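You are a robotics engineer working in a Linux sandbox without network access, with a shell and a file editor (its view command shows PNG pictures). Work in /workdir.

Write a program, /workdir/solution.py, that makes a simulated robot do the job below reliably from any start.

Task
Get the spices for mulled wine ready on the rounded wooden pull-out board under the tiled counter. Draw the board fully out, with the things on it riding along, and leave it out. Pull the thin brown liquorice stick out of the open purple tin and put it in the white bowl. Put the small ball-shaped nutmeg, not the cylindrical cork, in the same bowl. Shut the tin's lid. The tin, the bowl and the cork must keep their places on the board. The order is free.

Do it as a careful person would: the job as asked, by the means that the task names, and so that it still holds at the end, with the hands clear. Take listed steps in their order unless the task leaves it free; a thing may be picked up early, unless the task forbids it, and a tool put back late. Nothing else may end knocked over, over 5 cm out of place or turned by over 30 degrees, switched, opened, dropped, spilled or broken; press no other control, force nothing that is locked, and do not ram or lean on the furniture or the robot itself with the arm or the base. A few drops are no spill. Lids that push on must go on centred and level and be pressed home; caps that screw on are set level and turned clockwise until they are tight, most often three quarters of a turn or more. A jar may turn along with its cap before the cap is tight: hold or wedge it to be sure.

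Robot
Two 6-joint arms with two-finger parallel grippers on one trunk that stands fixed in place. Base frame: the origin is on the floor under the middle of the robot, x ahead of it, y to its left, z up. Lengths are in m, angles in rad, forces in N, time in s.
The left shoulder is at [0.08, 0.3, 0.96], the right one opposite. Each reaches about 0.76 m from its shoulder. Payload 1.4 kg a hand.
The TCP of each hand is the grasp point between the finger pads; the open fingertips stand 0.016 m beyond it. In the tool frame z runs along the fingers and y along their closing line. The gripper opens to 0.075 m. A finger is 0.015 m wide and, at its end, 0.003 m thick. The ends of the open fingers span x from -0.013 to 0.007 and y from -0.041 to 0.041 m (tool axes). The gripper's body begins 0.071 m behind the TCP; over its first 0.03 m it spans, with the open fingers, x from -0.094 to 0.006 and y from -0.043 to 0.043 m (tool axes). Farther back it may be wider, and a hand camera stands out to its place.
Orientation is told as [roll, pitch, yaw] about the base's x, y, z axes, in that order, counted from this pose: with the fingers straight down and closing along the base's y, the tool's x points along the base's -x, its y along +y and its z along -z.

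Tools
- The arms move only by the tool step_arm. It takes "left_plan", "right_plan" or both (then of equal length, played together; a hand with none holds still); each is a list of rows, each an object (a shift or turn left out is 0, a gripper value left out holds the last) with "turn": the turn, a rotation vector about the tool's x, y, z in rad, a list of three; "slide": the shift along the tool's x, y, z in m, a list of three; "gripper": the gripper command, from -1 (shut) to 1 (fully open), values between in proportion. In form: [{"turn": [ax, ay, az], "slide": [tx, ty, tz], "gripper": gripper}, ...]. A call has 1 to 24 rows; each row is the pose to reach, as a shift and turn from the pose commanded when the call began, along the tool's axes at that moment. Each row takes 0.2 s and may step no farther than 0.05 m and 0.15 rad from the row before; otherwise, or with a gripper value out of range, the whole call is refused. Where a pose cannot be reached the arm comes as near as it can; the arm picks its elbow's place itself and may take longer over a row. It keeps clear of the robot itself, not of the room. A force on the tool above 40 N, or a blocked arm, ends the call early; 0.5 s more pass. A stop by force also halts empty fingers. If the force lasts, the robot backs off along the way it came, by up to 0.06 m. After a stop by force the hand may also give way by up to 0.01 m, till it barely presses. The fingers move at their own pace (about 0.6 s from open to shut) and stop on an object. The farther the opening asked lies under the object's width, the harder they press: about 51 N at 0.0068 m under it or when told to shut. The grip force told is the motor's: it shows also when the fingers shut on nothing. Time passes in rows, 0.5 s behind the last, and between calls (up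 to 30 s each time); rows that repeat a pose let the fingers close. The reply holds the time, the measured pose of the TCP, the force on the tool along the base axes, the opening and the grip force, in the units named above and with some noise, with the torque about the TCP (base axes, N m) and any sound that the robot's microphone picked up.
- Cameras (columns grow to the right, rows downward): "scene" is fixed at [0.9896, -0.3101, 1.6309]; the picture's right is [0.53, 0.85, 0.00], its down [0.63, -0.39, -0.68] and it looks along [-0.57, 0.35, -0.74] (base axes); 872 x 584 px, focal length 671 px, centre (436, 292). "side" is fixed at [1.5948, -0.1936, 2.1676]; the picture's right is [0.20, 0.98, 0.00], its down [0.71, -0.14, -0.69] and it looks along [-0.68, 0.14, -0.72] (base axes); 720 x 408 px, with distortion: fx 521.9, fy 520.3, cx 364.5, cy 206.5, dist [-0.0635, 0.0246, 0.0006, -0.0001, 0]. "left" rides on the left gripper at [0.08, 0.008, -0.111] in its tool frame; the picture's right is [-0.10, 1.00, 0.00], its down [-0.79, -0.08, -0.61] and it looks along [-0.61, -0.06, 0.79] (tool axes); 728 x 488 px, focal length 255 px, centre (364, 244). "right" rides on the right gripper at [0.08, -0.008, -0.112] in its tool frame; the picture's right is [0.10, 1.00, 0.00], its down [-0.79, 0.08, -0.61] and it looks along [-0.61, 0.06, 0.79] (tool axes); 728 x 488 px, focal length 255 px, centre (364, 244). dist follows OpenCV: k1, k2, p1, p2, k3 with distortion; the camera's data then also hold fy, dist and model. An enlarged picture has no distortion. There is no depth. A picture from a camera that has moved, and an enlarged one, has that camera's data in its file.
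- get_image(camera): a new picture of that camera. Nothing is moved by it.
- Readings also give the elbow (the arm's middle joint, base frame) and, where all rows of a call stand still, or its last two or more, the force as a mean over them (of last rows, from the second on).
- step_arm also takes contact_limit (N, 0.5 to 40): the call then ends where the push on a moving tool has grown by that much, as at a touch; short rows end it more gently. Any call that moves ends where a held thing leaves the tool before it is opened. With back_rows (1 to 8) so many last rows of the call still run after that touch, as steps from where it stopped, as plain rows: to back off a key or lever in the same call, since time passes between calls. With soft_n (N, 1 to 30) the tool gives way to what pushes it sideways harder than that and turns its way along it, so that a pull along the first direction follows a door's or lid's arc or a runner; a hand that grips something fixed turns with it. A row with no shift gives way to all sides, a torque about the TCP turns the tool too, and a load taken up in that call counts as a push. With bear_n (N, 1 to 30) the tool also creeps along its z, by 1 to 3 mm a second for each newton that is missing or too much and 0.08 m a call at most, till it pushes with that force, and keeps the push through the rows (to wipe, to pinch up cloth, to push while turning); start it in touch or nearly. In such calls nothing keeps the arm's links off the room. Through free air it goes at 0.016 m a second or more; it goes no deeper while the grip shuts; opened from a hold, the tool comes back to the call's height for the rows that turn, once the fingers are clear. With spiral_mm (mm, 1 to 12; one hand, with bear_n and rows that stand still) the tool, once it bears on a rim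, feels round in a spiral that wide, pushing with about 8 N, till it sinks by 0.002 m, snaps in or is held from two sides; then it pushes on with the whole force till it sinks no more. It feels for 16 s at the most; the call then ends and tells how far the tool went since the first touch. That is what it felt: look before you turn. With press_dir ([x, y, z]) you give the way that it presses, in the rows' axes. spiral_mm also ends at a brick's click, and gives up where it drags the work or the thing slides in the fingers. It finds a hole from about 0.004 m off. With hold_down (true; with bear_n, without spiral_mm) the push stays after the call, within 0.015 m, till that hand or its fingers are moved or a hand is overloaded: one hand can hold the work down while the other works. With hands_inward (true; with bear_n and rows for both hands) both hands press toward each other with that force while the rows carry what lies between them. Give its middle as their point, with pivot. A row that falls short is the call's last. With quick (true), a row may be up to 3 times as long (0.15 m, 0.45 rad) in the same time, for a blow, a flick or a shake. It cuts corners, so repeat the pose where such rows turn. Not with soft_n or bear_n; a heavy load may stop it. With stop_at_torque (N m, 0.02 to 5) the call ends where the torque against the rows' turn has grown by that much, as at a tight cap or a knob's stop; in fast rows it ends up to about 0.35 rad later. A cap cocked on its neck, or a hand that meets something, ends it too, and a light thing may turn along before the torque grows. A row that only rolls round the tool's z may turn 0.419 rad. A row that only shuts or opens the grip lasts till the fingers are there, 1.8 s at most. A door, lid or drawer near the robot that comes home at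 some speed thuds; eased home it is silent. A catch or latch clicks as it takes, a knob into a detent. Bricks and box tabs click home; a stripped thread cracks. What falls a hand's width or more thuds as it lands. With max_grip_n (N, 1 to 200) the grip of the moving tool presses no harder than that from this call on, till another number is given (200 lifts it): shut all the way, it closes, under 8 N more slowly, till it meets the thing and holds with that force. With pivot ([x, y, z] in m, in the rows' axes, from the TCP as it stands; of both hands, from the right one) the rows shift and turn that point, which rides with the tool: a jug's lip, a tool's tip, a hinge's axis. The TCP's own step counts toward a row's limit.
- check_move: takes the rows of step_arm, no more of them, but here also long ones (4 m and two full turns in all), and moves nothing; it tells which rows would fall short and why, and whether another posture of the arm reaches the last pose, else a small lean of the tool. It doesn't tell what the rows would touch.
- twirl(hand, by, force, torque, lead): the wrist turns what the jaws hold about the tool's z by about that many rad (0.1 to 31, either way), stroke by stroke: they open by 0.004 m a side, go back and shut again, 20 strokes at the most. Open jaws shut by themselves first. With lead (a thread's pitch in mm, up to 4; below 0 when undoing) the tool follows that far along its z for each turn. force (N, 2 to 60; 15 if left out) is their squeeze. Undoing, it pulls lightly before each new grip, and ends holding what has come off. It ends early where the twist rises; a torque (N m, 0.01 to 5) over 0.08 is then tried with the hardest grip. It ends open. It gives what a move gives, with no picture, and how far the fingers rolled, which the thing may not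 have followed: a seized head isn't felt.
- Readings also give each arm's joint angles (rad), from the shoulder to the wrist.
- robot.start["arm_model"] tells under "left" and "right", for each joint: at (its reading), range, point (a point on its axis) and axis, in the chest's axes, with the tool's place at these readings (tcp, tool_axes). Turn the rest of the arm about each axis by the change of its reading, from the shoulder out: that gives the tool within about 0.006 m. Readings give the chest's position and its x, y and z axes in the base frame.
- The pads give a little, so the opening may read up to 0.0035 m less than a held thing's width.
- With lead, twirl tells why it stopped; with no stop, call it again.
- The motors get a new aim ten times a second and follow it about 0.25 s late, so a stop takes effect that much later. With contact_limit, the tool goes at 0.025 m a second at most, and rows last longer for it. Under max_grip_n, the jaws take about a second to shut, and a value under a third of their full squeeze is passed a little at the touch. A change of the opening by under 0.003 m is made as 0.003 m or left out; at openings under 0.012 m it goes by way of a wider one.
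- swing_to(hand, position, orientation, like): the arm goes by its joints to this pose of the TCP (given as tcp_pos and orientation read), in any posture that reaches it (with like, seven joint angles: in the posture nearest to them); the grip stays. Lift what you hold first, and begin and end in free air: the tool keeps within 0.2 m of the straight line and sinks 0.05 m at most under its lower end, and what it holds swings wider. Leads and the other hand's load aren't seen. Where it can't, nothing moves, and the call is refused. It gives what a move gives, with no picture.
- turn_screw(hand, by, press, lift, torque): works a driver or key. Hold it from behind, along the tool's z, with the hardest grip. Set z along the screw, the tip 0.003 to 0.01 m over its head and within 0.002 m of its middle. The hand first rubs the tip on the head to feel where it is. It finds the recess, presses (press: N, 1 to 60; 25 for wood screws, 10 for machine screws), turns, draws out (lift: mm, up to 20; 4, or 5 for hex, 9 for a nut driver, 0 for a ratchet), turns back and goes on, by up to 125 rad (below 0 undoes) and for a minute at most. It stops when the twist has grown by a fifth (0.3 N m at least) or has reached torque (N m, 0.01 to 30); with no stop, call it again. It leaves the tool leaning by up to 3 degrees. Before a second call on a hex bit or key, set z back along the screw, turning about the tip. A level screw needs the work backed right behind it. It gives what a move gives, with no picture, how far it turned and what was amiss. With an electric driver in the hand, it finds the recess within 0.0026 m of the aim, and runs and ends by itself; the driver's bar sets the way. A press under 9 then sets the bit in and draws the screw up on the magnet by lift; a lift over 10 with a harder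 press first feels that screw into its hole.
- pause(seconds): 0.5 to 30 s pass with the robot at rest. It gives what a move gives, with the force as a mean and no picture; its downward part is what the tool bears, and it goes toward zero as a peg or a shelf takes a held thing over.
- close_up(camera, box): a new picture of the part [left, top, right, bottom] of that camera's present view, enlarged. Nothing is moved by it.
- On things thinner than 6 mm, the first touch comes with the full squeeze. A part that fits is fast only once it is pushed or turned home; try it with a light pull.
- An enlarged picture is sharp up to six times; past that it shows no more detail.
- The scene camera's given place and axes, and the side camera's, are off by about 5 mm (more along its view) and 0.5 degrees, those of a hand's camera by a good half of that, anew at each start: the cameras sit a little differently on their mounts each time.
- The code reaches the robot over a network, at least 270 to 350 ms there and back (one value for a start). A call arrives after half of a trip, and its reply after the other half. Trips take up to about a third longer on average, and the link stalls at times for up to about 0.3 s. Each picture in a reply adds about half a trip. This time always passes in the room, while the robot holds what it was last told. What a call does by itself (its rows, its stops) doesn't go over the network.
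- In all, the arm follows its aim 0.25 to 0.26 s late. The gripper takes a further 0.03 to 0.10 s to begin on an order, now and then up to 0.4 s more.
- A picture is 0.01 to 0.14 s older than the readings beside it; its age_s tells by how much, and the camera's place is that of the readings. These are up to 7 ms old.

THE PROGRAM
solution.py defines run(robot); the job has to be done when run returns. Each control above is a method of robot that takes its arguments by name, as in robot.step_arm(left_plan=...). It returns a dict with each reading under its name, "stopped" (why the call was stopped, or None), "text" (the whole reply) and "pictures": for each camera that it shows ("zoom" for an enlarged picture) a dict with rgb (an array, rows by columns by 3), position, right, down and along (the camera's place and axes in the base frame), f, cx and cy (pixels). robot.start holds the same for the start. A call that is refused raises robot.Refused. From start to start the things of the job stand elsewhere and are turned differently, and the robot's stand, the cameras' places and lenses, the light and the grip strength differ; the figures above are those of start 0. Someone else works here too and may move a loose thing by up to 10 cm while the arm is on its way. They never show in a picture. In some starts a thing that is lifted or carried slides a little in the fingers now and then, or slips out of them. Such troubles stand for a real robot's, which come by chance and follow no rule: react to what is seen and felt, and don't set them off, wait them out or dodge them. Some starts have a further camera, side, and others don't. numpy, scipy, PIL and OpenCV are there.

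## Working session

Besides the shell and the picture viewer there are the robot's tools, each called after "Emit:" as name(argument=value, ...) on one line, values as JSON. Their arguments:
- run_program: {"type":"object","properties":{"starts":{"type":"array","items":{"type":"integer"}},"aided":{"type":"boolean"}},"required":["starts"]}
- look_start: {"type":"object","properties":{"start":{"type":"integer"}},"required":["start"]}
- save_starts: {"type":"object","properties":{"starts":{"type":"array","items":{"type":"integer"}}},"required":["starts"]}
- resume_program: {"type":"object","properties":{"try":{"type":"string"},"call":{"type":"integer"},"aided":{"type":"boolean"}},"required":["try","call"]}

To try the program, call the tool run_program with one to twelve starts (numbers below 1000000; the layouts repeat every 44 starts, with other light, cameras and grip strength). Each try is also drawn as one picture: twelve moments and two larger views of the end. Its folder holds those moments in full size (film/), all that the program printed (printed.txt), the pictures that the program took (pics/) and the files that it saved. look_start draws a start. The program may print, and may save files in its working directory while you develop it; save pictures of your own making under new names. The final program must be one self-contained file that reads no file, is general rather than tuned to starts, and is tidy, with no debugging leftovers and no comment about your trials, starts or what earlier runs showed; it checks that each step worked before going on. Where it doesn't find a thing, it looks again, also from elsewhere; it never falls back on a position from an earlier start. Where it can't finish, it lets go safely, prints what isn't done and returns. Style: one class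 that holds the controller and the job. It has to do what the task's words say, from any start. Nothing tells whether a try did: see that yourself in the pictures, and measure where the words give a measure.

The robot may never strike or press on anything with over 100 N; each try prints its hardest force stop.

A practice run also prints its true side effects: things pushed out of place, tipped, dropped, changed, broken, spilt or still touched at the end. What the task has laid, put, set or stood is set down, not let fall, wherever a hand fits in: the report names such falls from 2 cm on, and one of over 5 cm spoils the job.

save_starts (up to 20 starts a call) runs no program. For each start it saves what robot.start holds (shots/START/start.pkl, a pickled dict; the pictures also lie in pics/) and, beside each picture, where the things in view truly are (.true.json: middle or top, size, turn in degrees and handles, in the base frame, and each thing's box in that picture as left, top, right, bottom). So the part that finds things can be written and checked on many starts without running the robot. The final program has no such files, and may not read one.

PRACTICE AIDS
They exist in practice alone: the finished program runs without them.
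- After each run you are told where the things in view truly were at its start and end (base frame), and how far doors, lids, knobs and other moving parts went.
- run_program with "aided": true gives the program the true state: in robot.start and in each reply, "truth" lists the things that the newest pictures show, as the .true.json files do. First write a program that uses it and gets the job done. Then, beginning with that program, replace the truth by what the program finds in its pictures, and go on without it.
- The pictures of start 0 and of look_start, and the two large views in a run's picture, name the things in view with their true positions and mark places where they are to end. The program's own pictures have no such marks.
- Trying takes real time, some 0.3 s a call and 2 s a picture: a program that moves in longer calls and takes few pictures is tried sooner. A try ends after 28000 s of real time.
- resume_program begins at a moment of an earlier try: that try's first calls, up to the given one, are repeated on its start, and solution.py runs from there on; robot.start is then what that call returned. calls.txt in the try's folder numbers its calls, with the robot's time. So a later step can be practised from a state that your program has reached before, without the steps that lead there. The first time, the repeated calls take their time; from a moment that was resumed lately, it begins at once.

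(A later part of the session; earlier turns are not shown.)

```bash
cd /workdir/dev/n; sed -n 420,860p job.py
```

```text
            headings, leans, along = np.add.outer([0, np.pi], [-0.25, 0, 0.25]).ravel(), range(-3, 4), range(-2, 3)
        else:
            headings, leans, along = np.arange(24) * np.pi / 12, range(-1, 2), [0]
        heading, tilt, lean, along = (grid(headings, tilts, leans, along) * [1, 1, 0.14, 0.01]).T
        tools = frame @ pose(np.outer(along, X)) @ pointing(heading, tilt, lean) @ pose([0.004, 0, -0.008])
        tips = apply(tools, np.vstack(finger_blocks(OPENINGS[name])[:2]))[..., 2].min(1)
        tools[:, 2, 3] += frame[2, 3] - CAPSULES[name][1] - tips
        bonus = -0.008 * np.abs(tilt - 0.35) - 3.2 * CAPSULES[name][1] * np.abs(lean) - 0.1 * np.abs(along)
        bonus -= 0.012 * np.abs(np.sin(heading)) * (name == "stick")
        routes = self.from_above(tools, 0.08 if where == "tin" else 0.06)
        merit, k = self.choose(hand, routes, bonus, OPENINGS[name], least=-0.01)
        return merit, None if k is None else routes[k]

    def set_downs(self, name, frame, tool, where, spots):
        """Ways to set a thing down at these spots: its frames there, the tool's routes, and how plain each is."""
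        pitches = (-0.2, 0, 0.2) if name == "stick" else np.linspace(-0.6, 0.6, 7)
        index, yaw, pitch = grid(range(len(spots)), np.linspace(-np.pi, np.pi, 24, endpoint=False), pitches).T
        level = pose(spots[index.astype(int)]) @ turn(Z, yaw)
        frames = level @ pose(axes=frame[:3, :3])
        frames[:, 2, 3] = self.rest_height(name, where, frames)
        level[:, 2, 3] = frames[:, 2, 3] + 0.004 + CAPSULES[name][0] * np.abs(pitch)
        tools = level @ turn(tool[:3, 1], pitch) @ pose(-frame[:3, 3]) @ tool
        bonus = -0.001 * np.abs(yaw) - (0.025 if name == "stick" else 0.003) * np.abs(pitch)
        return frames, self.from_above(tools, 0.06), bonus

    def plan_into_bowl(self, hand, name, frame, tool):
        centre = self.frames["bowl"][:3, 3]
        spots = centre + np.vstack([0 * X, lathe([(0.018, 0)], 8)])
        frames, routes, bonus = self.set_downs(name, frame, tool, "bowl", spots)
        bonus -= 0.1 * norm((frames[:, :3, 3] - centre)[:, :2], axis=1)
        for other in set(self.things) - {name}:
            gap = self.thing_distance(other, apply(frames, self.spine(name))).min(1) - CAPSULES[name][1]
            bonus += np.minimum(gap - 0.006, 0)
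        merit, k = self.choose(hand, routes, bonus, 2 * CAPSULES[name][1] + 0.012)
        return (merit, None, None) if k is None else (merit, routes[k], frames[k])

    def prospect(self, hand, name, frame, where, urge):
        """The merit of a hand's best grip on a thing, and its route.

        A grip that doesn't lead on to the bowl loses urge; a bowl that is far off needs well tilted fingers.
        """
        plans = []
        for tilts in (TILTS, TILTS[TILTS > 0.55]):
            merit, route = self.plan_grasp(hand, name, frame, where, tilts)
            stranded = route is not None and self.plan_into_bowl(hand, name, frame, route[-1])[0] < 0.004
            plans.append((merit - urge * stranded, route))
            if not stranded:
                break
        return max(plans, key=lambda plan: plan[0])

    def plan_relay(self, hand, name, frame, tool):
        """A free spot on the board where this hand can set a thing down, best one from which it gets to the bowl."""
        spots = apply(self.frames["board"], grid(np.arange(-0.12, 0.26, 0.02), np.arange(-0.28, 0.28, 0.02), [0.025]))
        hands = sorted(HANDS, key=lambda arm: norm(self.base(arm) - self.frames["bowl"][:3, 3]))
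        urge = 0.012 * (1 + self.relays[name]) ** 2
        reach = norm((spots - self.base(hand))[:, :2], axis=1)
        spots = spots[(self.distance(spots) > 0.024) & (self.inside_edge(spots) > 0.035) & (reach < 0.68)]
        spots = spots[box_distance(apply(inv(self.frames["tin"]), spots), 0, [*TIN_HALF, 1]) > 0]
        spots = spots[norm(spots - self.frames["bowl"][:3, 3], axis=1) > BOWL_RADIUS + 0.02]
        frames, routes, bonus = self.set_downs(name, frame, tool, "board", spots)
        spines = apply(frames, self.spine(name))
        bonus -= np.interp(self.inside_edge(spines).min(1), (0, 0.02, 0.05), (0.01 + urge, 0.009, 0))
        bonus += np.minimum(np.min([self.distance(spines + rise * Z) for rise in (0.015, 0.055)], (0, 2)) - 0.02, 0)
        bonus -= np.interp(norm((frames[:, :3, 3] - self.base(hands[0]))[:, :2], axis=1), (0.5, 0.68), (0, 0.8 * urge))
        best = (-np.inf, None, None)
        for _ in range(8):
            merit, k = self.choose(hand, routes, bonus, OPENINGS[name], 0.02)
            if k is None or merit < best[0]:
                break
            lid, self.lid, onward = self.lid, 0.0, -0.04 - urge
            for arm in hands:
                if onward < 0.01:
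                    onward = max(onward, self.prospect(arm, name, frames[k], "board", urge)[0])
            self.lid = lid
            merit += min(onward - 0.01, 0)
            best = max(best, (merit, routes[k], frames[k]), key=lambda choice: choice[0])
            far = norm(apply(frames, self.spine(name)) - spines[k], axis=-1).max(1) > 0.04
            frames, routes, bonus, spines = frames[far], routes[far], bonus[far], spines[far]
        return best

    # Motion

    def strides(self, hand, paths):
        """The length of each step along paths of joint angles, in which turns and the joints' own ways count."""
        tools = self.chain(hand, paths)[0]
        steps = inv(tools[..., :-1, :, :]) @ tools[..., 1:, :, :]
        return np.maximum.reduce([norm(steps[..., :3, 3], axis=-1), 0.25 * norm(turn_vector(steps), axis=-1),
                                  0.25 * np.abs(np.diff(paths, axis=-2)).max(-1)])

    def subdivide(self, hand, path, pace):
        """The way from the arm's present joint angles along a path, in even steps no longer than pace."""
        path = resample(np.vstack([self.joints(hand), path]), np.ones(len(path)), 8 * len(path) + 32)
        strides = self.strides(hand, path)
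        return resample(path, strides, int(strides.sum() / pace) + 1)

    def play(self, hand, path, pace):
        """Moves the arm along a path in short stretches, each of which makes up for the lag of the one before.

        It goes on after a stop that the arm's strain accounts for.
        """
        path, stops = self.subdivide(hand, path, pace)[1:], 0
        while len(path):
            count = int(np.ceil(len(path) / np.ceil(len(path) / 8)))
            tools = self.chain(hand, self.subdivide(hand, path[:count], pace)[:25], False)[0]
            moves = inv(tools[0]) @ tools[1:]
            self.step(hand, [{"slide": move[:3, 3].tolist(), "turn": turn_vector(move).tolist()} for move in moves])
            if self.state["stopped"]:
                stops += 1
                if stops > 2 or strain(self.joints(hand)) < 0.1:
                    raise RuntimeError(f"the {hand} arm was stopped: {self.state['stopped']}")
                count = np.argmin(norm(path[:count] - self.joints(hand), axis=1))
            path = path[count:]

    def step(self, hand, rows, **options):
        self.state = self.robot.step_arm(**{hand + "_plan": rows}, **options)

    def grip(self, hand, opening, force=200):
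        for _ in range(3):
            self.step(hand, [{"gripper": 2 * opening / FULLY_OPEN - 1}], max_grip_n=force)
            if not self.state["stopped"]:
                return
        raise RuntimeError(f"the {hand} fingers were stopped: {self.state['stopped']}")

    def slide(self, hand, *tools, pace=0.012):
        """Moves the tool through these poses in straight lines."""
        path = [self.tool(hand)]
        for tool in tools:
            move = inv(path[-1]) @ tool
            share = np.linspace(0, 1, int(norm(move[:3, 3]) / 0.02) + 2)[1:]
            path.extend(path[-1] @ pose(np.outer(share, move[:3, 3])) @ turn(turn_vector(move), share))
        path = np.array(path[1:])
        joints = self.solve(hand, path, self.joints(hand))[0]
        if norm((self.chain(hand, joints)[0] - path)[:, :3, 3], axis=1).max() > 0.02:
            raise RuntimeError(f"the {hand} arm doesn't reach that far")
        self.play(hand, joints, pace)

    def press(self, hand, force):
        """Lets the tool sink till it bears on what is under it."""
        self.step(hand, [{"slide": [0, 0, 0]}] * 10, bear_n=force, press_dir=(-self.tool(hand)[2, :3]).tolist())

    def settle(self, hand, tool, within=0.002):
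        """Makes up for the arm's lag till the tool is at this pose; its height counts less."""
        for _ in range(3):
            now = self.tool(hand)
            if norm((tool - now)[:3, 3] * [1, 1, 0.4]) < within and norm(turn_vector(inv(now) @ tool)) < 0.03:
                break
            self.slide(hand, tool)

    def creep(self, hand, start, end):
        """Takes the tool along a line in short steps, each of which makes up for the lag of the one before."""
        way = (end - start)[:3, 3]
        self.settle(hand, start, 0.003)
        for share in np.linspace(0, 1, int(norm(way) / 0.012) + 2)[1:]:
            self.slide(hand, pose(share * way) @ start)

    def travel(self, hand, goal):
        """Takes the arm to these joint angles on a short curve that keeps clear; a load stays over the board."""
        start, share = self.joints(hand), np.linspace(0, 1, 41)[:, None]
        line = start + share * (goal - start)
        bends = np.hstack([3 * share * (1 - share) ** 2, 3 * share ** 2 * (1 - share)])
        margin = 0.045 if self.error[hand].any() else 0.06
        low, high = self.limits(hand)
        best = np.zeros((2, 6))
        for spread in (0,) + (0.4, 0.3, 0.2, 0.14, 0.1, 0.07, 0.05, 0.03) * 4:
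            noise = spread * self.random.normal(size=(40 if spread else 1, 2, 6)) * [0.7, 1, 1.3, 1.5, 1, 0.7]
            tries = best + noise * (self.random.random(noise.shape) < 0.6)
            tries[0] = best
            curves = np.clip(line + bends @ tries, low, high)
            strides = self.strides(hand, curves)
            paths = np.array([resample(curve, lengths, 28) for curve, lengths in zip(curves, strides)])
            gaps, places = self.clearance(hand, paths, self.opening(hand)), self.chain(hand, paths)[0][..., :3, 3]
            toll = 1 + 20 * np.maximum(1 - gaps / margin, 0) ** 2 + 500 * np.maximum(0.01 - gaps, 0) + 5 * strain(paths)
            if self.held:
                toll += 20 * np.maximum(0.04 - self.inside_edge(places), 0)
            cost = toll.mean(1) * strides.sum(1) + 0.5 * norm(np.diff(places, axis=1), axis=2).sum(1)
            k = np.argmin(cost + 0.01 * norm(tries, axis=2).sum(1))
            best, gap, ends = tries[k], gaps[k].min(), gaps[k, [0, -1]].min()
            if gap >= margin if spread == 0 else spread == 0.03 and gap > 0.9 * min(margin, ends):
                break
        path = self.subdivide(hand, curves[k, 1:], 0.008)
        if self.clearance(hand, path, self.opening(hand)).min() < min(0.01, ends - 0.002):
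            raise RuntimeError(f"no clear path for the {hand} arm")
        self.play(hand, path[1:], 0.014 if self.held else 0.028)
        if norm((self.tool(hand) - self.chain(hand, goal)[0])[:3, 3]) > 0.035:
            raise RuntimeError(f"the {hand} arm is held up")

    def approach(self, hand, tool):
        """Brings the tool to a pose in free air, after the other arm has made room."""
        if self.working != hand:
            self.park()
        self.working = hand
        goal, slack = self.solve(hand, tool, REACHING)
        if slack < -0.02:
            raise RuntimeError(f"the {hand} hand can't get there")
        self.travel(hand, goal)
        self.settle(hand, tool, 0.004)

    def park(self):
        if self.working:
            self.travel(self.working, PARKED)
        self.working = None

    # Seeing

    def align(self, view, edges, twists, spread):
        """Moves an outline along twists till it lies on the picture's edges.

        Gives the shift along each twist, its covariance, and how many points lie on an edge and are in sight.
        """
        points, normals, hues = edges
        motion = twists[:, :3] + np.cross(twists[:, 3:], points[:, None])
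        stiffness, root = inv(spread), np.linalg.cholesky(spread)

        def pixels(shifts):
            return project(view, points + np.tensordot(shifts, motion, (-1, 1)))

        shift = np.zeros(len(twists))
        for scale, reach in ((1, 14), (0.7, 12), (0.4, 9), (0.2, 6), (0.1, 4)):
            tries = np.vstack([shift, 0 * shift, shift + scale * self.random.normal(size=(400, len(shift))) @ root.T])
            merit = np.clip(contrast(view, pixels(tries), normals, hues, reach)[0], -0.1, 0.35).sum(1)
            shift = tries[np.argmax(merit - 0.1 * (tries @ stiffness * tries).sum(1))]
        for reach in (10, 6, 4, 3, 2, 2):
            at, offsets = pixels(shift), np.arange(-2 * reach, 2 * reach + 1)
            slopes = ((pixels(shift + 1e-4 * np.eye(len(shift))) - at) * normals).sum(-1) / 1e-4
            drop, seen = contrast(view, at + offsets[:, None, None] * normals, normals, hues, 1.5 + reach / 4)
            weight, seen = np.maximum(drop, 0) ** 3, seen[2 * reach]
            peak = offsets[(weight * np.exp(-0.5 * (offsets / reach) ** 2)[:, None]).argmax(0)]
            weight *= np.abs(offsets[:, None] - peak) <= 3
            miss = offsets @ weight / (weight.sum(0) + 1e-9)
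            trust = np.minimum(weight.max(0) / 0.25 ** 3, 1) * seen
            for _ in range(5):
                pull = slopes * trust / (1 + (2 * miss / reach) ** 2) ** 2 / (3 * reach)
                firmness = pull @ slopes.T + stiffness
                change = np.linalg.solve(firmness, pull @ miss - stiffness @ shift)
                shift, miss = shift + change, miss - change @ slopes
        return shift, inv(firmness), ((np.abs(miss) < 2.5) & (trust > 0.2)).sum(), max(seen.sum(), 60)

    def edges(self, view, *names):
        """The outline of the named things, where no other thing hides it."""
        parts = [(part, HUES[name]) for name in names for part in self.parts(name)]
        away = {name: norm((frame - view["frame"])[:2, 3]) for name, frame in self.frames.items() if name in VESSELS}
        others = [name for name in away if name not in names and away[name] < away.get(names[0], np.inf)]
        if "counter" in self.frames and "counter" not in names:
            if "board" in names or (inv(self.frames["counter"]) @ view["frame"])[0, 3] < 0:
                others.append("counter")
        edges = outline(view, *zip(*parts), self.parts(*others))
        if names[0] in ("board", "counter"):
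            front = apply(inv(self.frames[names[0]]), edges[0])[:, 0] > (0.02 if names[0] == "board" else -0.001)
            edges = [column[front] for column in edges]
        return edges

    def fit(self, view, name, guesses, spread, least=0.45):
        """Finds where a modelled thing stands, starting from each guess; spread is in its x, y and yaw."""
        known, fits = dict(self.frames), []
        for guess in guesses:
            self.frames[name] = guess
            twists = np.array([[*guess[:3, 0], 0, 0, 0], [*guess[:3, 1], 0, 0, 0], [*np.cross(guess[:3, 3], Z), *Z]])
            (x, y, yaw), _, hits, seen = self.align(view, self.edges(view, name), twists, np.diag(spread) ** 2)
            fits.append((hits, hits > least * seen, guess @ pose([x, y, 0]) @ turn(Z, yaw)))
        _, found, frame = max(fits, key=lambda fit: fit[:2])
        self.frames = {**known, name: frame} if found else known
        return found

    def seek(self, view, name):
        """Looks for a vessel round its old place, for it may have been moved."""
        guesses = self.frames[name] @ pose(np.vstack([0 * X, lathe([(0.04, 0), (0.08, 0)], 8)]))
        if name == "tin":
            guesses = (guesses[:, None] @ turn(Z, [0, -0.45, 0.45])).reshape(-1, 4, 4)
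        return self.fit(view, name, guesses, (0.02, 0.02, 0.15 if name == "tin" else 0.001), 0.55)

    def picture(self, camera, around=None):
        """A view from a camera where it is believed to be; a fixed one is enlarged round the given points."""
        if camera in HANDS or around is None:
            view = make_view(self.robot.get_image(camera=camera)["pictures"][camera])
        else:
            whole = make_view(self.robot.start["pictures"][camera])
            pixels, size = project(whole, around), whole["clear"].shape[::-1]
            low, high = np.clip([pixels.min(0) - 10, pixels.max(0) + 10], 0, size)
            half = max(*(high - low) / size, 0.2) * np.array(size) / 2
            middle = np.clip((low + high) / 2, half, size - half)
            box = [int(value) for value in (*(middle - half), *(middle + half))]
            view = make_view(self.robot.close_up(camera=camera, box=box)["pictures"]["zoom"])
        view["frame"] = view["frame"] @ pose(self.camera_shift[camera])
        if camera in HANDS:
            view["frame"] = self.tool(camera) @ inv(self.chain(camera, self.joints(camera), False)[0]) @ view["frame"]
        for hand in HANDS:
            blocks, links = self.arm_parts(hand)
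            own = [*blocks[:4], np.vstack(blocks[4:7])]
            view["clear"] &= ~(cover(view, own, 3) if hand == camera else cover(view, blocks + links, 8))
        return view

    def look(self, camera, around=None):
        """A view that agrees with the models, or None. The scene camera moves the models, the others follow."""
        view = self.picture(camera, np.vstack(self.parts("tin", "bowl")) if around is None else around)
        if camera == "scene":
            for name, yaw in (("tin", 0.05), ("bowl", 0.001)):
                if not self.fit(view, name, [self.frames[name]], (0.012, 0.012, yaw), 0.55):
                    self.seek(view, name)
            return view
        if camera in HANDS:
            before, points, axes = self.chain(camera, self.joints(camera))
            twists = -np.vstack([np.c_[np.cross(points, axes), axes], np.eye(6)[:3]])
            spread = self.doubt[camera] + np.diag(JOINT_PLAY ** 2)
        else:
            twists, spread = -np.c_[view["frame"][:3, :3].T, np.zeros((3, 3))], 0.02 ** 2 * np.eye(3)
        shift, doubt, hits, seen = self.align(view, self.edges(view, "tin", "bowl"), twists, spread)
        view["matched"] = hits > 0.55 * seen
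        if view["matched"] and camera in HANDS:
            self.error[camera], self.doubt[camera] = self.error[camera] + shift, doubt
            view["frame"] = self.tool(camera) @ inv(before) @ view["frame"]
        elif view["matched"]:
            self.camera_shift[camera] += shift
            view["frame"] = view["frame"] @ pose(shift)
        return view if view["matched"] or camera in HANDS else None

    def peer(self, hand, target, side=0.0):
        """Takes a hand's camera to where it sees a point well."""
        toward = target - self.base(hand)
        swing, tilt, away = grid(np.linspace(-1.2, 1.2, 13), np.linspace(0.3, 1.1, 9), np.linspace(0.13, 0.25, 5)).T
        axes = pointing(np.arctan2(toward[1], toward[0]) + swing, tilt)
        tools = pose(target) @ axes @ pose(-0.02 * X - np.outer(away, Z))
        bonus = -0.02 * np.abs(swing - side) - 0.02 * np.abs(tilt - 0.55) - 0.1 * away
        k = self.choose(hand, tools[:, None], bonus, self.opening(hand), 0.055, False)[1]
        if k is None:
            raise RuntimeError(f"the {hand} hand finds no place to look from")
        self.approach(hand, tools[k])

    def calibrate(self, hand):
        """Before a hand starts to work, it looks at the tin till its views match the models."""
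        count = 2 if not self.error[hand].any() else int(self.working != hand)
        for side in (0.0, 0.5, -0.5, 0.25, -0.25, 0.8):
            if count:
                self.peer(hand, self.frames["tin"][:3, 3] + 0.04 * Z, side)
                count -= self.look(hand)["matched"]
        if count:
            self.park()
            self.look("scene")
            raise RuntimeError(f"the {hand} camera doesn't make out the tin")
        if "nutmeg" not in self.things:
            self.spot("nutmeg", [hand])

    def centre_camera(self, hand):
        """Finds from the fingers in its picture how a hand's camera sits on its mount."""
        view = make_view(self.robot.start["pictures"][hand])
        tool = self.chain(hand, self.joints(hand), False)[0]
        edges = outline(view, [apply(tool, block) for block in finger_blocks(self.opening(hand))[:4]], [GREY] * 4)
        sides = apply(inv(tool), edges[0])[:, 2] > FINGER[2][0] + 0.002
        twists, spread = -np.c_[view["frame"][:3, :3].T, np.zeros((3, 3))], np.diag([0.003, 0.003, 0.005]) ** 2
        shift, _, hits, seen = self.align(view, [column[sides] for column in edges], twists, spread)
        self.camera_shift[hand] = shift * (hits > 0.2 * seen)

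    def surface(self, view, where, name):
        """The pixels in which the tin's floor or lid, the bowl's inside or the board could show this thing."""
        shown, _, *lid = self.parts(where, "tin")
        hiding = self.parts("tin", "bowl", "counter") if where == "board" else lid
        hiding.append(swell(apply(self.lid_frame(), CLASP), 0.008))
        top = shown[:, 2].max()
        hidden = ~cover(view, [shown[shown[:, 2] > top - 0.001]]) | cover(view, hiding)
        for other, frame in self.things.items():
            if other != name and self.whereabouts[other] == where:
                halo = CAPSULES[other][1] * (3.5 if where == "board" else 1.3)
                hidden |= cover(view, [swell(apply(frame, self.spine(other)), halo)])
        if where == "board":
            hidden |= view["hues"][PURPLE] > 0.25
        above = view["frame"][2, 3] > top + 0.015
        return view["clear"] & (cv2.dilate(np.uint8(hidden), np.ones((5, 5))) == 0) & above

    @staticmethod
    def evidence(view, shades, surface, frames, half, radius):
        """How sharply a ball's or a rod's outline shows at each of these frames: -0.4 to 0.6, 0 where hidden."""
        ends = (np.arange(12 if radius > 0.008 else 4) + 0.5) * np.pi / (6 if radius > 0.008 else 2)
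        sides = grid(np.linspace(-1, 1, int(half / 0.0025) + 2)[1:-1], (-np.pi / 2, np.pi / 2))
        along, angle = np.vstack([np.c_[np.sign(np.cos(ends)), ends], sides]).T[:, None, :, None]
        centre, axis = frames[:, None, :3, 3], frames[:, None, :3, 0]
        ray = unit(centre - view["frame"][:3, 3])
        across = unit(np.cross(axis, ray))
        lengthwise, sidewise = np.cos(angle) * np.cross(ray, across), np.sin(angle) * across
        if half > radius / 2:
            squash = np.abs((ray * axis).sum(-1, keepdims=True))
            rim = centre + (half + radius) * along * axis + radius * (squash * lengthwise + sidewise)
        else:
            rim = centre + radius * (lengthwise + sidewise)
        pixels = np.linspace(*(project(view, rim + off * (lengthwise + sidewise)) for off in (-0.005, 0.005)), 6)
        profiles = np.array([sample(shade, pixels) for shade in shades])
        steps = profiles[:, 2:] - profiles[:, :-2] - 0.35 * np.maximum(profiles[:, -1:] - profiles[:, :1], 0)
        steps = np.clip(steps, 0, 1).max(0) * np.array([0.85, 1, 1, 0.85])[:, None, None]
        return ((steps.max(0) - 0.4) * sample(surface, pixels[[0, -2]]).all(0)).mean(1)

    def search(self, view, name, where, near=None):
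        """The best evidence for a thing on one surface, or close to a frame there, and its frame."""
        half, radius = CAPSULES[name]
        if near is not None:
            spots = near[:3, 3] + grid(*[np.arange(-0.015, 0.016, 0.003)] * 2, [0])
        elif where == "board":
            spots = apply(self.frames["board"], grid(np.arange(-0.15, 0.28, 0.004), np.arange(-0.32, 0.32, 0.004), [0]))
            spots = spots[(self.inside_edge(spots) > 0) & (apply(inv(self.frames["counter"]), spots)[:, 0] > 0.02)]
        else:
            reach = TIN_HALF - radius if where == "tin" else (0.03, 0.03)
            spots = apply(self.frames[where], grid(*(np.arange(-r, r, 0.003) for r in reach), [0]))
        shades = [view["logs"] @ np.float32(cue) for cue in BACKDROPS[where]]
        surface = self.surface(view, where, name)

        def rate(tries, half):
            frames = pose(tries[:, :3]) @ turn(Z, tries[:, 3]) @ turn(Y, np.pi / 2 * (name == "cork"))
            frames[:, 2, 3] = self.rest_height(name, where, frames)
            return self.evidence(view, shades, surface, frames, half, radius), frames

        spots = np.c_[spots, np.zeros(len(spots))]
        spots = spots[np.argsort(-rate(spots, 0.0 if name == "stick" else half)[0])[:300]]
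        tries = np.vstack([spots + [0, 0, 0, k * np.pi / 20] for k in range(20 if name == "stick" else 1)])
        best = tries[np.argmax(rate(tries, half)[0])]
        for scale in (1, 1, 0.5):
            steps = scale * self.random.normal(size=(400, 4)) * [0.002 + half / 4, 0.002, 0, 0.06 * (name == "stick")]
            tries = best + steps @ turn(Z, best[3]).T
            best = tries[np.argsort(-rate(tries, half)[0])[:25]].mean(0)
        score, frames = rate(best[None], half)
        return score[0], frames[0]

    def recognise(self, view, name, lenience=0.0):
        """Tells whether a thing shows in a view. Its place is noted, or forgotten if that is seen to be empty."""
        searches, in_sight = [], 1
        if name in self.things:
            known, where = self.things[name], self.whereabouts[name]
            pixels = project(view, swell(apply(known, self.spine(name)), 1.3 * CAPSULES[name][1]))
            in_sight = sample(self.surface(view, where, name), pixels).mean()
            searches.append((where, known, (NEEDED[name][where] - KNOWN) * max(in_sight, 0.7)))
        if in_sight > 0.5:
            lifted = name in self.laid
            less = {"tin": KNOWN * (name == "stick" and not lifted), "board": lenience,
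                    "bowl": KNOWN if self.laid.get(name) == "bowl" else lenience}
            searches += [(where, None, needed - less[where]) for where, needed in NEEDED[name].items()
                         if where != "bowl" or lifted]
        finds = []
        for where, near, needed in searches:
            score, frame = self.search(view, name, where, near)
            if score > needed and not (where == "board" and self.mistakable(view, name, frame, score)):
                finds.append((score - needed, frame, where))
        if finds:
            _, self.things[name], self.whereabouts[name] = max(finds, key=lambda find: find[0])
        elif in_sight > 0.85:
            self.things.pop(name, None)
```

```bash
cd /workdir/dev/n; sed -n 860,1280p job.py
```

```text
            self.things.pop(name, None)
        return bool(finds)

    def forget(self, name):
        """Forgets where a thing and all those outside the bowl lie, so that they are sought anew."""
        self.things = {other: frame for other, frame in self.things.items()
                       if other != name and self.whereabouts[other] == "bowl"}

    def mistakable(self, view, name, frame, score):
        """Whether a find may as well be another thing: a cork seen from straight above, a ball that fits a cork."""
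        if name == "cork":
            return unit((view["frame"] - frame)[:3, 3])[2] > 0.975
        return name == "nutmeg" and self.search(view, "cork", "board", frame)[0] > score - 0.1

    def spot(self, name, cameras, lenience=0.0):
        """Looks for a thing with these cameras as they stand, and for the cork till that is found.

        From the fixed cameras' height the cork can look like a ball, so they seek the nutmeg only beside it.
        """
        for camera in cameras:
            anywhere = name not in self.things or "cork" not in self.things or self.whereabouts[name] == "board"
            around = np.vstack(self.parts("tin", "bowl", *["board"] * anywhere))
            view = self.look(camera, around[apply(inv(self.frames["counter"]), around)[:, 0] > 0])
            if view is None:
                continue
            cork_known = "cork" in self.things or self.recognise(view, "cork")
            if (cork_known or name == "stick" or camera in HANDS) and self.recognise(view, name, lenience):
                return True
        return False

    def locate(self, name):
        """Finds a thing: as the cameras stand, then with the arms out of the way, then from close by.

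        The more views have failed, the less evidence will do.
        """
        if self.working and name in self.things and self.spot(name, [self.working]):
            return
        self.park()
        if self.spot(name, self.fixed_cameras):
            return
        tin = self.frames["tin"]
        likely = self.things[name][:3, 3] if name in self.things else tin[:3, 3] + 0.1 * tin[:3, 0] * (name == "nutmeg")
        targets = likely, tin[:3, 3], self.frames["bowl"][:3, 3]
        for failed, (target, hand, side) in enumerate(product(targets, HANDS, (0.0, 0.6, -0.6))):
            self.peer(hand, target, side)
            if self.spot(name, [hand], min(0.015 * failed, KNOWN)):
                return
        self.forget(name)
        raise RuntimeError(f"the {name} is nowhere to be seen")

    def find_vessels(self, camera):
        """Finds the tin by its colour, and the bowl round it."""
        self.frames = {}
        view = self.picture(camera, grid((0.2, 0.9), (-0.6, 0.6), [BOARD_TOP]))
        purple = np.uint8((view["hues"][PURPLE] > 0.25) & view["clear"])
        _, _, sizes, centres = cv2.connectedComponentsWithStats(purple)
        if len(sizes) < 2:
            return False
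        eye = view["frame"][:3, 3]
        ray = view["frame"][:3, :3] @ np.append(centres[1 + sizes[1:, -1].argmax()] - view["centre"], view["f"])
        middle = eye + ray * (BOARD_TOP + 0.06 - eye[2]) / ray[2] - 0.06 * Z
        view = self.picture(camera, middle + lathe([(0.35, 0)]))
        around = pose(middle) @ turn(Z, np.arange(18) * np.pi / 9)
        found = (self.fit(view, "tin", around @ pose(-0.02 * X), (0.02, 0.02, 0.2), 0.35)
                 and self.fit(view, "bowl", around @ pose(0.22 * X), (0.06, 0.06, 0.001), 0.35))
        if found:
            self.range_camera(camera)
        return found

    def range_camera(self, camera):
        """Finds from the vessels' sizes in its picture how far a fixed camera is off along its view."""
        view = self.picture(camera, np.vstack(self.parts(*VESSELS)))
        for name in VESSELS:
            ray = unit(self.frames[name][:3, 3] + 0.04 * Z - view["frame"][:3, 3])
            twists = np.c_[[X, Y, ray], np.zeros((3, 3))]
            farther = self.align(view, self.edges(view, name), twists, np.diag([0.01, 0.01, 0.02]) ** 2)[0][2]
            self.camera_shift[camera] -= farther / len(VESSELS) * ray @ view["frame"][:3, :3]

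    def find_counter(self, camera):
        """Finds the counter's edge behind the tin."""
        view = self.look(camera, apply(self.frames["tin"], lathe([(0.4, 0)])))
        guesses = self.frames["tin"] @ pose(np.outer(np.arange(-0.2, -0.07, 0.03), X))
        return view is not None and self.fit(view, "counter", guesses, (0.02, 0.001, 0.02))

    def find_board(self, camera, side):
        """Finds the board's edge round the vessels. Till then the arms reckon with a board that is well out."""
        middle = (self.frames["tin"] + self.frames["bowl"])[:3, 3] / 2
        across = apply(inv(self.frames["counter"]), middle)[0, 1] + np.linspace(-0.15, 0.15, 7)
        guesses = self.frames["counter"] @ pose(grid((0.04, 0.1, 0.16), across, [0]))
        self.frames["board"] = guesses[len(guesses) // 2]
        if camera in HANDS:
            self.peer(camera, middle + self.frames["tin"][:3, :3] @ [0.1, 0, 0.05], side)
        view = self.look(camera, middle + lathe([(0.4, 0)]))
        return view is not None and view["matched"] and self.fit(view, "board", guesses, (0.03, 0.03, 0.001), 0.5)

    def survey(self):
        """Takes the arms aside, and finds the vessels, the counter and the board, each with any camera that can."""
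        self.park()
        for hand in HANDS:
            self.play(hand, [PARKED], 0.028)
        if not all(any(map(find, self.fixed_cameras)) for find in (self.find_vessels, self.find_counter)):
            return False
        viewpoints = *product(self.fixed_cameras, [0.0]), *product(HANDS, (0.0, -0.6))
        found = any(self.find_board(camera, side) for camera, side in viewpoints)
        self.park()
        self.look("scene")
        self.places = {name: inv(self.frames["board"]) @ self.frames[name] for name in VESSELS}
        return found

    # The job

    def pull(self, hand, outward, room):
        """Pulls at the board in short steps. Gives how far the hand came and whether it met the stop."""
        start, moved = self.tool(hand)[:3, 3], [0.0, 0.0]
        for asked in np.arange(0.01, room + 0.1, 0.01):
            slide = self.tool(hand)[:3, :3].T @ outward * 0.01
            self.step(hand, [{"slide": (slide * share).tolist()} for share in (0.5, 1)])
            moved.append((self.tool(hand)[:3, 3] - start) @ outward)
            if self.opening(hand) < BOARD_THICKNESS / 2:
                break
            if self.state["stopped"] or asked - moved[-1] > 0.05:
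                return moved[-1], moved[-1] > room - 0.04
            if moved[-1] > room - 0.04 and asked > 0.025 and moved[-1] - moved[-3] < 0.01:
                return moved[-1], True
        return moved[-1], False

    def draw_board(self):
        """Tells whether the board is at its stop; if not, pinches its edge and pulls it there."""
        if self.drawn is not None:
            self.park()
            self.look("scene")
            back = (self.drawn - self.travels()).min()
            if back < 0.006:
                return True
            self.frames["board"], self.drawn = self.frames["board"] @ pose(-back * X), None
        hand, board = "right", self.frames["board"]
        outward, room = board[:3, 0], BOARD_OUT - (inv(self.frames["counter"]) @ board)[0, 3]
        self.spot("nutmeg", self.fixed_cameras)
        self.calibrate(hand)
        angle, swing, tilt, side = np.radians(grid(range(-30, 61, 5), range(-30, 31, 10), (0, 6, 12), (-90, 90))).T
        rim = np.c_[np.cos(angle), np.sin(angle)]
        normal = unit(np.c_[rim / BOARD_FRONT, 0 * angle])
        inside = np.c_[rim * BOARD_FRONT, 0 * angle - BOARD_THICKNESS / 2] - 0.022 * normal
        heading = np.arctan2(-normal[:, 1], -normal[:, 0]) + swing
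        grips = pose(inside) @ pointing(heading, np.pi / 2 - tilt) @ turn(Z, side)
        shifts = np.stack([0.07 * normal, 0 * normal, 0 * normal + (room + 0.02) * X, 0.06 * normal + room * X], 1)
        routes = board @ pose(shifts) @ grips[:, None]
        bonus = -0.015 * tilt - 0.005 * np.abs(swing) - 0.003 * np.abs(angle - 0.35)
        k = self.choose(hand, routes, bonus, FULLY_OPEN, 0.02, False)[1]
        if k is None:
            raise RuntimeError("the board's edge is out of reach")
        self.grip(hand, FULLY_OPEN)
        self.approach(hand, routes[k, 0])
        self.creep(hand, routes[k, 0], routes[k, 1])
        self.grip(hand, 0.0)
        moved, at_stop = self.pull(hand, outward, room)
        self.slide(hand, pose(-0.012 * outward * at_stop) @ self.tool(hand))
        self.grip(hand, FULLY_OPEN)
        self.slide(hand, pose(board[:3, :3] @ shifts[k, 0]) @ self.tool(hand))
        if self.ride(moved * outward) @ outward > moved - 0.02 and at_stop:
            self.drawn = self.travels()
        return self.drawn is not None

    def travels(self):
        """How far the tin and the bowl are from the counter's edge."""
        return np.array([(inv(self.frames["counter"]) @ self.frames[name])[0, 3] for name in VESSELS])

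    def ride(self, guess):
        """Measures how far the board has carried its things, and moves their models along."""
        tin, corners = self.frames["tin"], np.vstack(self.parts("tin", "bowl"))
        view = self.picture("scene", np.vstack([corners, corners + guess]))
        bowl = self.frames.pop("bowl")
        if not self.fit(view, "tin", pose(np.outer([1, 0.7, 0.35, 0], guess)) @ tin, (0.02, 0.008, 0.03)):
            self.frames["tin"] = pose(guess) @ tin
        shift = (self.frames["tin"] - tin)[:3, 3]
        self.frames.update(bowl=pose(shift) @ bowl, board=pose(shift) @ self.frames["board"])
        self.things = {name: pose(shift) @ frame for name, frame in self.things.items()}
        self.fit(view, "bowl", [self.frames["bowl"]], (0.01, 0.01, 0.001))
        return shift

    def plan_pick(self, hand, name):
        return self.prospect(hand, name, self.things[name], self.whereabouts[name], 0.006 * (1 + self.relays[name]))

    def hover(self, hand, name):
        """Brings the hand over a thing and looks at it again, till it lies as planned. Gives the way down."""
        where = self.whereabouts[name]
        for _ in range(4):
            planned = self.things[name]
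            route = self.plan_pick(hand, name)[1]
            if route is None:
                break
            self.approach(hand, route[0])
            self.spot(name, [hand] + self.fixed_cameras)
            if name not in self.things or self.whereabouts[name] != where:
                break
            move = inv(planned) @ self.things[name]
            if norm(move[:3, 3] * [0.4 if name == "stick" else 1, 1, 1]) < 0.008 and abs(move[1, 0]) < 0.15:
                return pose((self.things[name] - planned)[:3, 3]) @ route
        raise RuntimeError(f"the {name} isn't where the {hand} hand can take it")

    def pick(self, name):
        """Sets the fingertips of the better hand down on both sides of a thing, grips it and lifts it."""
        plans = {hand: self.plan_pick(hand, name) for hand in HANDS}
        hand = max(HANDS, key=lambda arm: plans[arm][0])
        if plans[hand][1] is None:
            self.forget(name)
            raise RuntimeError(f"no hand can get at the {name}")
        self.calibrate(hand)
        self.grip(hand, OPENINGS[name])
        route = self.hover(hand, name)
        self.settle(hand, route[0])
        self.slide(hand, route[2])
        self.settle(hand, route[2], 0.0015)
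        self.slide(hand, pose(0.005 * Z) @ route[3], pace=0.006)
        self.press(hand, 2)
        self.grip(hand, 0.0, 25)
        self.held = name, inv(route[3]) @ self.things.pop(name)
        self.check_hold(hand)
        self.laid[name] = None
        self.slide(hand, route[0] @ inv(route[3]) @ self.tool(hand))
        self.settle(hand, route[0], 0.005)

    def check_hold(self, hand):
        name = self.held[0]
        if not 0.8 < self.opening(hand) / CAPSULES[name][1] < 3:
            self.held = None
            raise RuntimeError(f"the {hand} hand doesn't hold the {name}")

    def arrive(self, hand, tool):
        """Brings the tool to a pose over the board, and makes sure that the bowl still stands where it stood."""
        bowl = self.frames["bowl"]
        self.approach(hand, tool)
        self.look("scene")
        if norm((self.frames["bowl"] - bowl)[:3, 3]) > 0.015:
            raise RuntimeError("the bowl has been moved")
        self.look(hand)
        self.settle(hand, tool, 0.003)

    def put_down(self, hand):
        """Sets the held thing down in the bowl or, if that is out of reach, on the board for another grip."""
        self.check_hold(hand)
        (name, grasp), tool = self.held, self.tool(hand)
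        merit, route, frame = self.plan_into_bowl(hand, name, tool @ grasp, tool)
        where = "bowl" if merit > (-0.006 if hand == "right" else 0.0) else "board"
        if where == "board":
            _, route, frame = self.plan_relay(hand, name, tool @ grasp, tool)
        if route is None:
            raise RuntimeError(f"no place to set the {name} down")
        self.arrive(hand, route[0])
        self.check_hold(hand)
        self.slide(hand, route[2])
        self.slide(hand, route[3], pace=0.006)
        self.settle(hand, route[3], 0.004)
        self.check_hold(hand)
        self.grip(hand, self.opening(hand) + 0.014)
        self.held, self.things[name] = None, frame
        self.whereabouts[name] = self.laid[name] = where
        self.relays[name] += where == "board"
        self.slide(hand, route[0])

    def bring(self, name, *goals):
        """Tells whether a thing is seen on one of these surfaces; if not, moves it on."""
        if not self.held:
            self.locate(name)
            if self.whereabouts[name] in goals:
                return True
            if self.bowl_way().any():
                self.persist(2, self.keep_bowl)
            self.pick(name)
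        self.put_down(self.working)
        return False

    def see_lid(self):
        """Finds the tin anew, and the angle at which its lid's outline shows best. Tells whether it shows at all."""
        tin, lid = self.frames["tin"], self.lid
        view = self.picture("scene", apply(tin, rounded_box(TIN_HALF + 0.05, (0, 0.17))))
        for widely, angles in ((False, (0, 15, 30, 50, 70, 90, 110)), (True, (0, 110))):
            fits = [(0, lid, tin)]
            for self.lid in np.radians(angles):
                self.frames["tin"] = tin
                if self.seek(view, "tin") if widely else self.fit(view, "tin", [tin], (0.012, 0.012, 0.08)):
                    points, normals, hues = self.edges(view, "tin")
                    drop, seen = contrast(view, project(view, points), normals, hues, 3)
                    merit = (np.clip(drop, 0, 0.3) - 0.13)[seen].sum() * (1.3 if self.lid == lid else 1)
                    fits.append((merit, self.lid, self.frames["tin"]))
            merit, self.lid, self.frames["tin"] = max(fits, key=lambda fit: fit[0])
            if merit > 0:
                return True
        return False

    def shut_lid(self):
        """Tells whether the lid is seen to be shut; if not, guides it down with the shut fingers."""
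        self.park()
        seen = self.see_lid()
        if self.lid == 0:
            return seen
        lid = self.lid
        arc = turn(Y, np.linspace(lid, 0, 9)) @ pose([-0.075, 0, LID_THICKNESS + 0.003])
        tips = (self.frames["tin"] @ pose(HINGE) @ arc)[:, :3, 3]
        tips = np.vstack([tips[0] + 0.04 * self.lid_frame()[:3, 2], tips])
        swing, tilt = grid(np.linspace(-0.6, 0.6, 9), np.radians([48, 55, 62, 69])).T
        axes = pose(axes=self.frames["tin"][:3, :3]) @ pointing(np.pi + swing, tilt) @ pose(-0.016 * Z)
        routes, bonus = pose(tips) @ axes[:, None], -0.005 * np.abs(swing) - 0.01 * np.abs(tilt - 0.96)
        self.lid = 0.0
        hand, k = self.choose_hand(routes[:, :-1], bonus, 0.0)
        self.lid = lid
        if k is None:
            raise RuntimeError("the lid is out of reach")
        self.calibrate(hand)
        self.grip(hand, 0.0)
        self.approach(hand, routes[k, 0])
        self.slide(hand, *routes[k, 1:], pace=0.008)
        self.press(hand, 3)
        self.lid = 0.0
        self.slide(hand, pose(0.07 * Z) @ self.tool(hand))
        return False

    def bowl_way(self):
        """The shift that takes the bowl back to its place on the board; none while it stands about there."""
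        tin_way, way = ((self.frames["board"] @ self.places[name] - self.frames[name])[:3, 3] for name in VESSELS)
        return way * (min(norm(way), norm(way - tin_way)) > 0.035)

    def keep_bowl(self):
        """Tells whether the bowl is seen in its place on the board; if not, pinches its rim and slides it back."""
        self.park()
        self.look("scene")
        way = self.bowl_way()
        if not way.any():
            return True
        angle, side, tilt = np.radians(grid(range(0, 360, 15), (-90, 90), range(0, 51, 10))).T
        rim = pose(self.frames["bowl"][:3, 3]) @ turn(Z, angle) @ pose(BOWL_PINCH) @ turn(Y, BOWL_FLARE)
        above, tools = rim @ pose(0.05 * Z) @ pointing(side, tilt), rim @ pointing(side, tilt)
        routes = np.stack([above, tools, pose(way) @ tools, pose(way) @ above], 1)
        hand, k = self.choose_hand(routes, 0.005 * np.abs(tools[:, :3, 1] @ unit(way)) - 0.005 * tilt, OPENINGS["bowl"])
        if k is None:
            raise RuntimeError("the bowl's rim is out of reach")
        self.calibrate(hand)
        self.grip(hand, OPENINGS["bowl"])
        self.arrive(hand, routes[k, 0])
        self.creep(hand, routes[k, 0], routes[k, 1])
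        self.grip(hand, 0.0, 25)
        self.creep(hand, self.tool(hand), pose(way) @ self.tool(hand))
        self.grip(hand, OPENINGS["bowl"])
        self.frames["bowl"] = pose(way) @ self.frames["bowl"]
        self.things.update({name: pose(way) @ frame for name, frame in self.things.items()
                            if self.whereabouts[name] == "bowl"})
        self.slide(hand, routes[k, 3])
        return False

    def back_off(self):
        """Draws an empty working hand back from whatever it has met."""
        hand = self.working
        if self.held and self.opening(hand) < 0.8 * CAPSULES[self.held[0]][1]:
            self.held = None
        if hand and not self.held:
            self.grip(hand, min(self.opening(hand) + 0.02, FULLY_OPEN))
            self.step(hand, [{"slide": [0, 0, -0.01 * row]} for row in range(1, 6)])

    def let_go(self):
        """Lowers a thing that is still held till it touches, and opens the hand."""
        if self.held:
            hand = self.working
            down, height = -self.tool(hand)[2, :3], self.tool(hand)[2, 3] - BOARD_TOP - 0.012
            rows = [{"slide": (down * depth).tolist()} for depth in np.linspace(0, height, 24)]
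            self.step(hand, rows, contact_limit=15)
            self.held = None
            self.back_off()

    def withdraw(self):
        """Takes the hands clear, and tells whether the tin and the bowl have kept their places on the board."""
        self.park()
        self.look("scene")
        moves = [inv(self.frames["board"] @ place) @ self.frames[name] for name, place in self.places.items()]
        return all(norm(move[:3, 3]) < 0.05 and norm(turn_vector(move)) < 0.5 for move in moves)

    def persist(self, tries, step, *arguments):
        """Repeats a step till it tells that it is done, or has met the same trouble three times."""
        troubles = []
        for _ in range(tries):
            try:
                if step(*arguments):
                    return True
            except (RuntimeError, self.robot.Refused) as trouble:
                print(trouble)
                self.back_off()
                troubles.append(str(trouble))
                if troubles.count(str(trouble)) == 3:
                    break
        self.let_go()
        return False

    def run(self):
        """Goes through the job twice: the second round finds that each part still holds, or mends it."""
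        for hand in HANDS:
            self.centre_camera(hand)
        if not self.persist(3, self.survey):
            print("Nothing done: the tin, the bowl, the counter or the board was not found.")
            return
        done = {"lid shut": False}
        for _ in range(2):
            done["board out"] = self.persist(4, self.draw_board)
            self.persist(3, self.keep_bowl)
            if self.persist(8, self.bring, "stick", "board", "bowl"):
                done["lid shut"] = self.persist(5, self.shut_lid)
            for name in ("nutmeg", "stick"):
                done[f"{name} in the bowl"] = self.persist(8, self.bring, name, "bowl")
                done[f"{name} set down there, not let fall"] = self.laid.get(name) == "bowl"
        done["hands clear, tin and bowl in place"] = self.persist(3, self.withdraw)
        missing = [goal for goal, reached in done.items() if not reached]
        print("Not done: " + "; ".join(missing) if missing else "Done.")


def run(robot):
    Job(robot).run()
```

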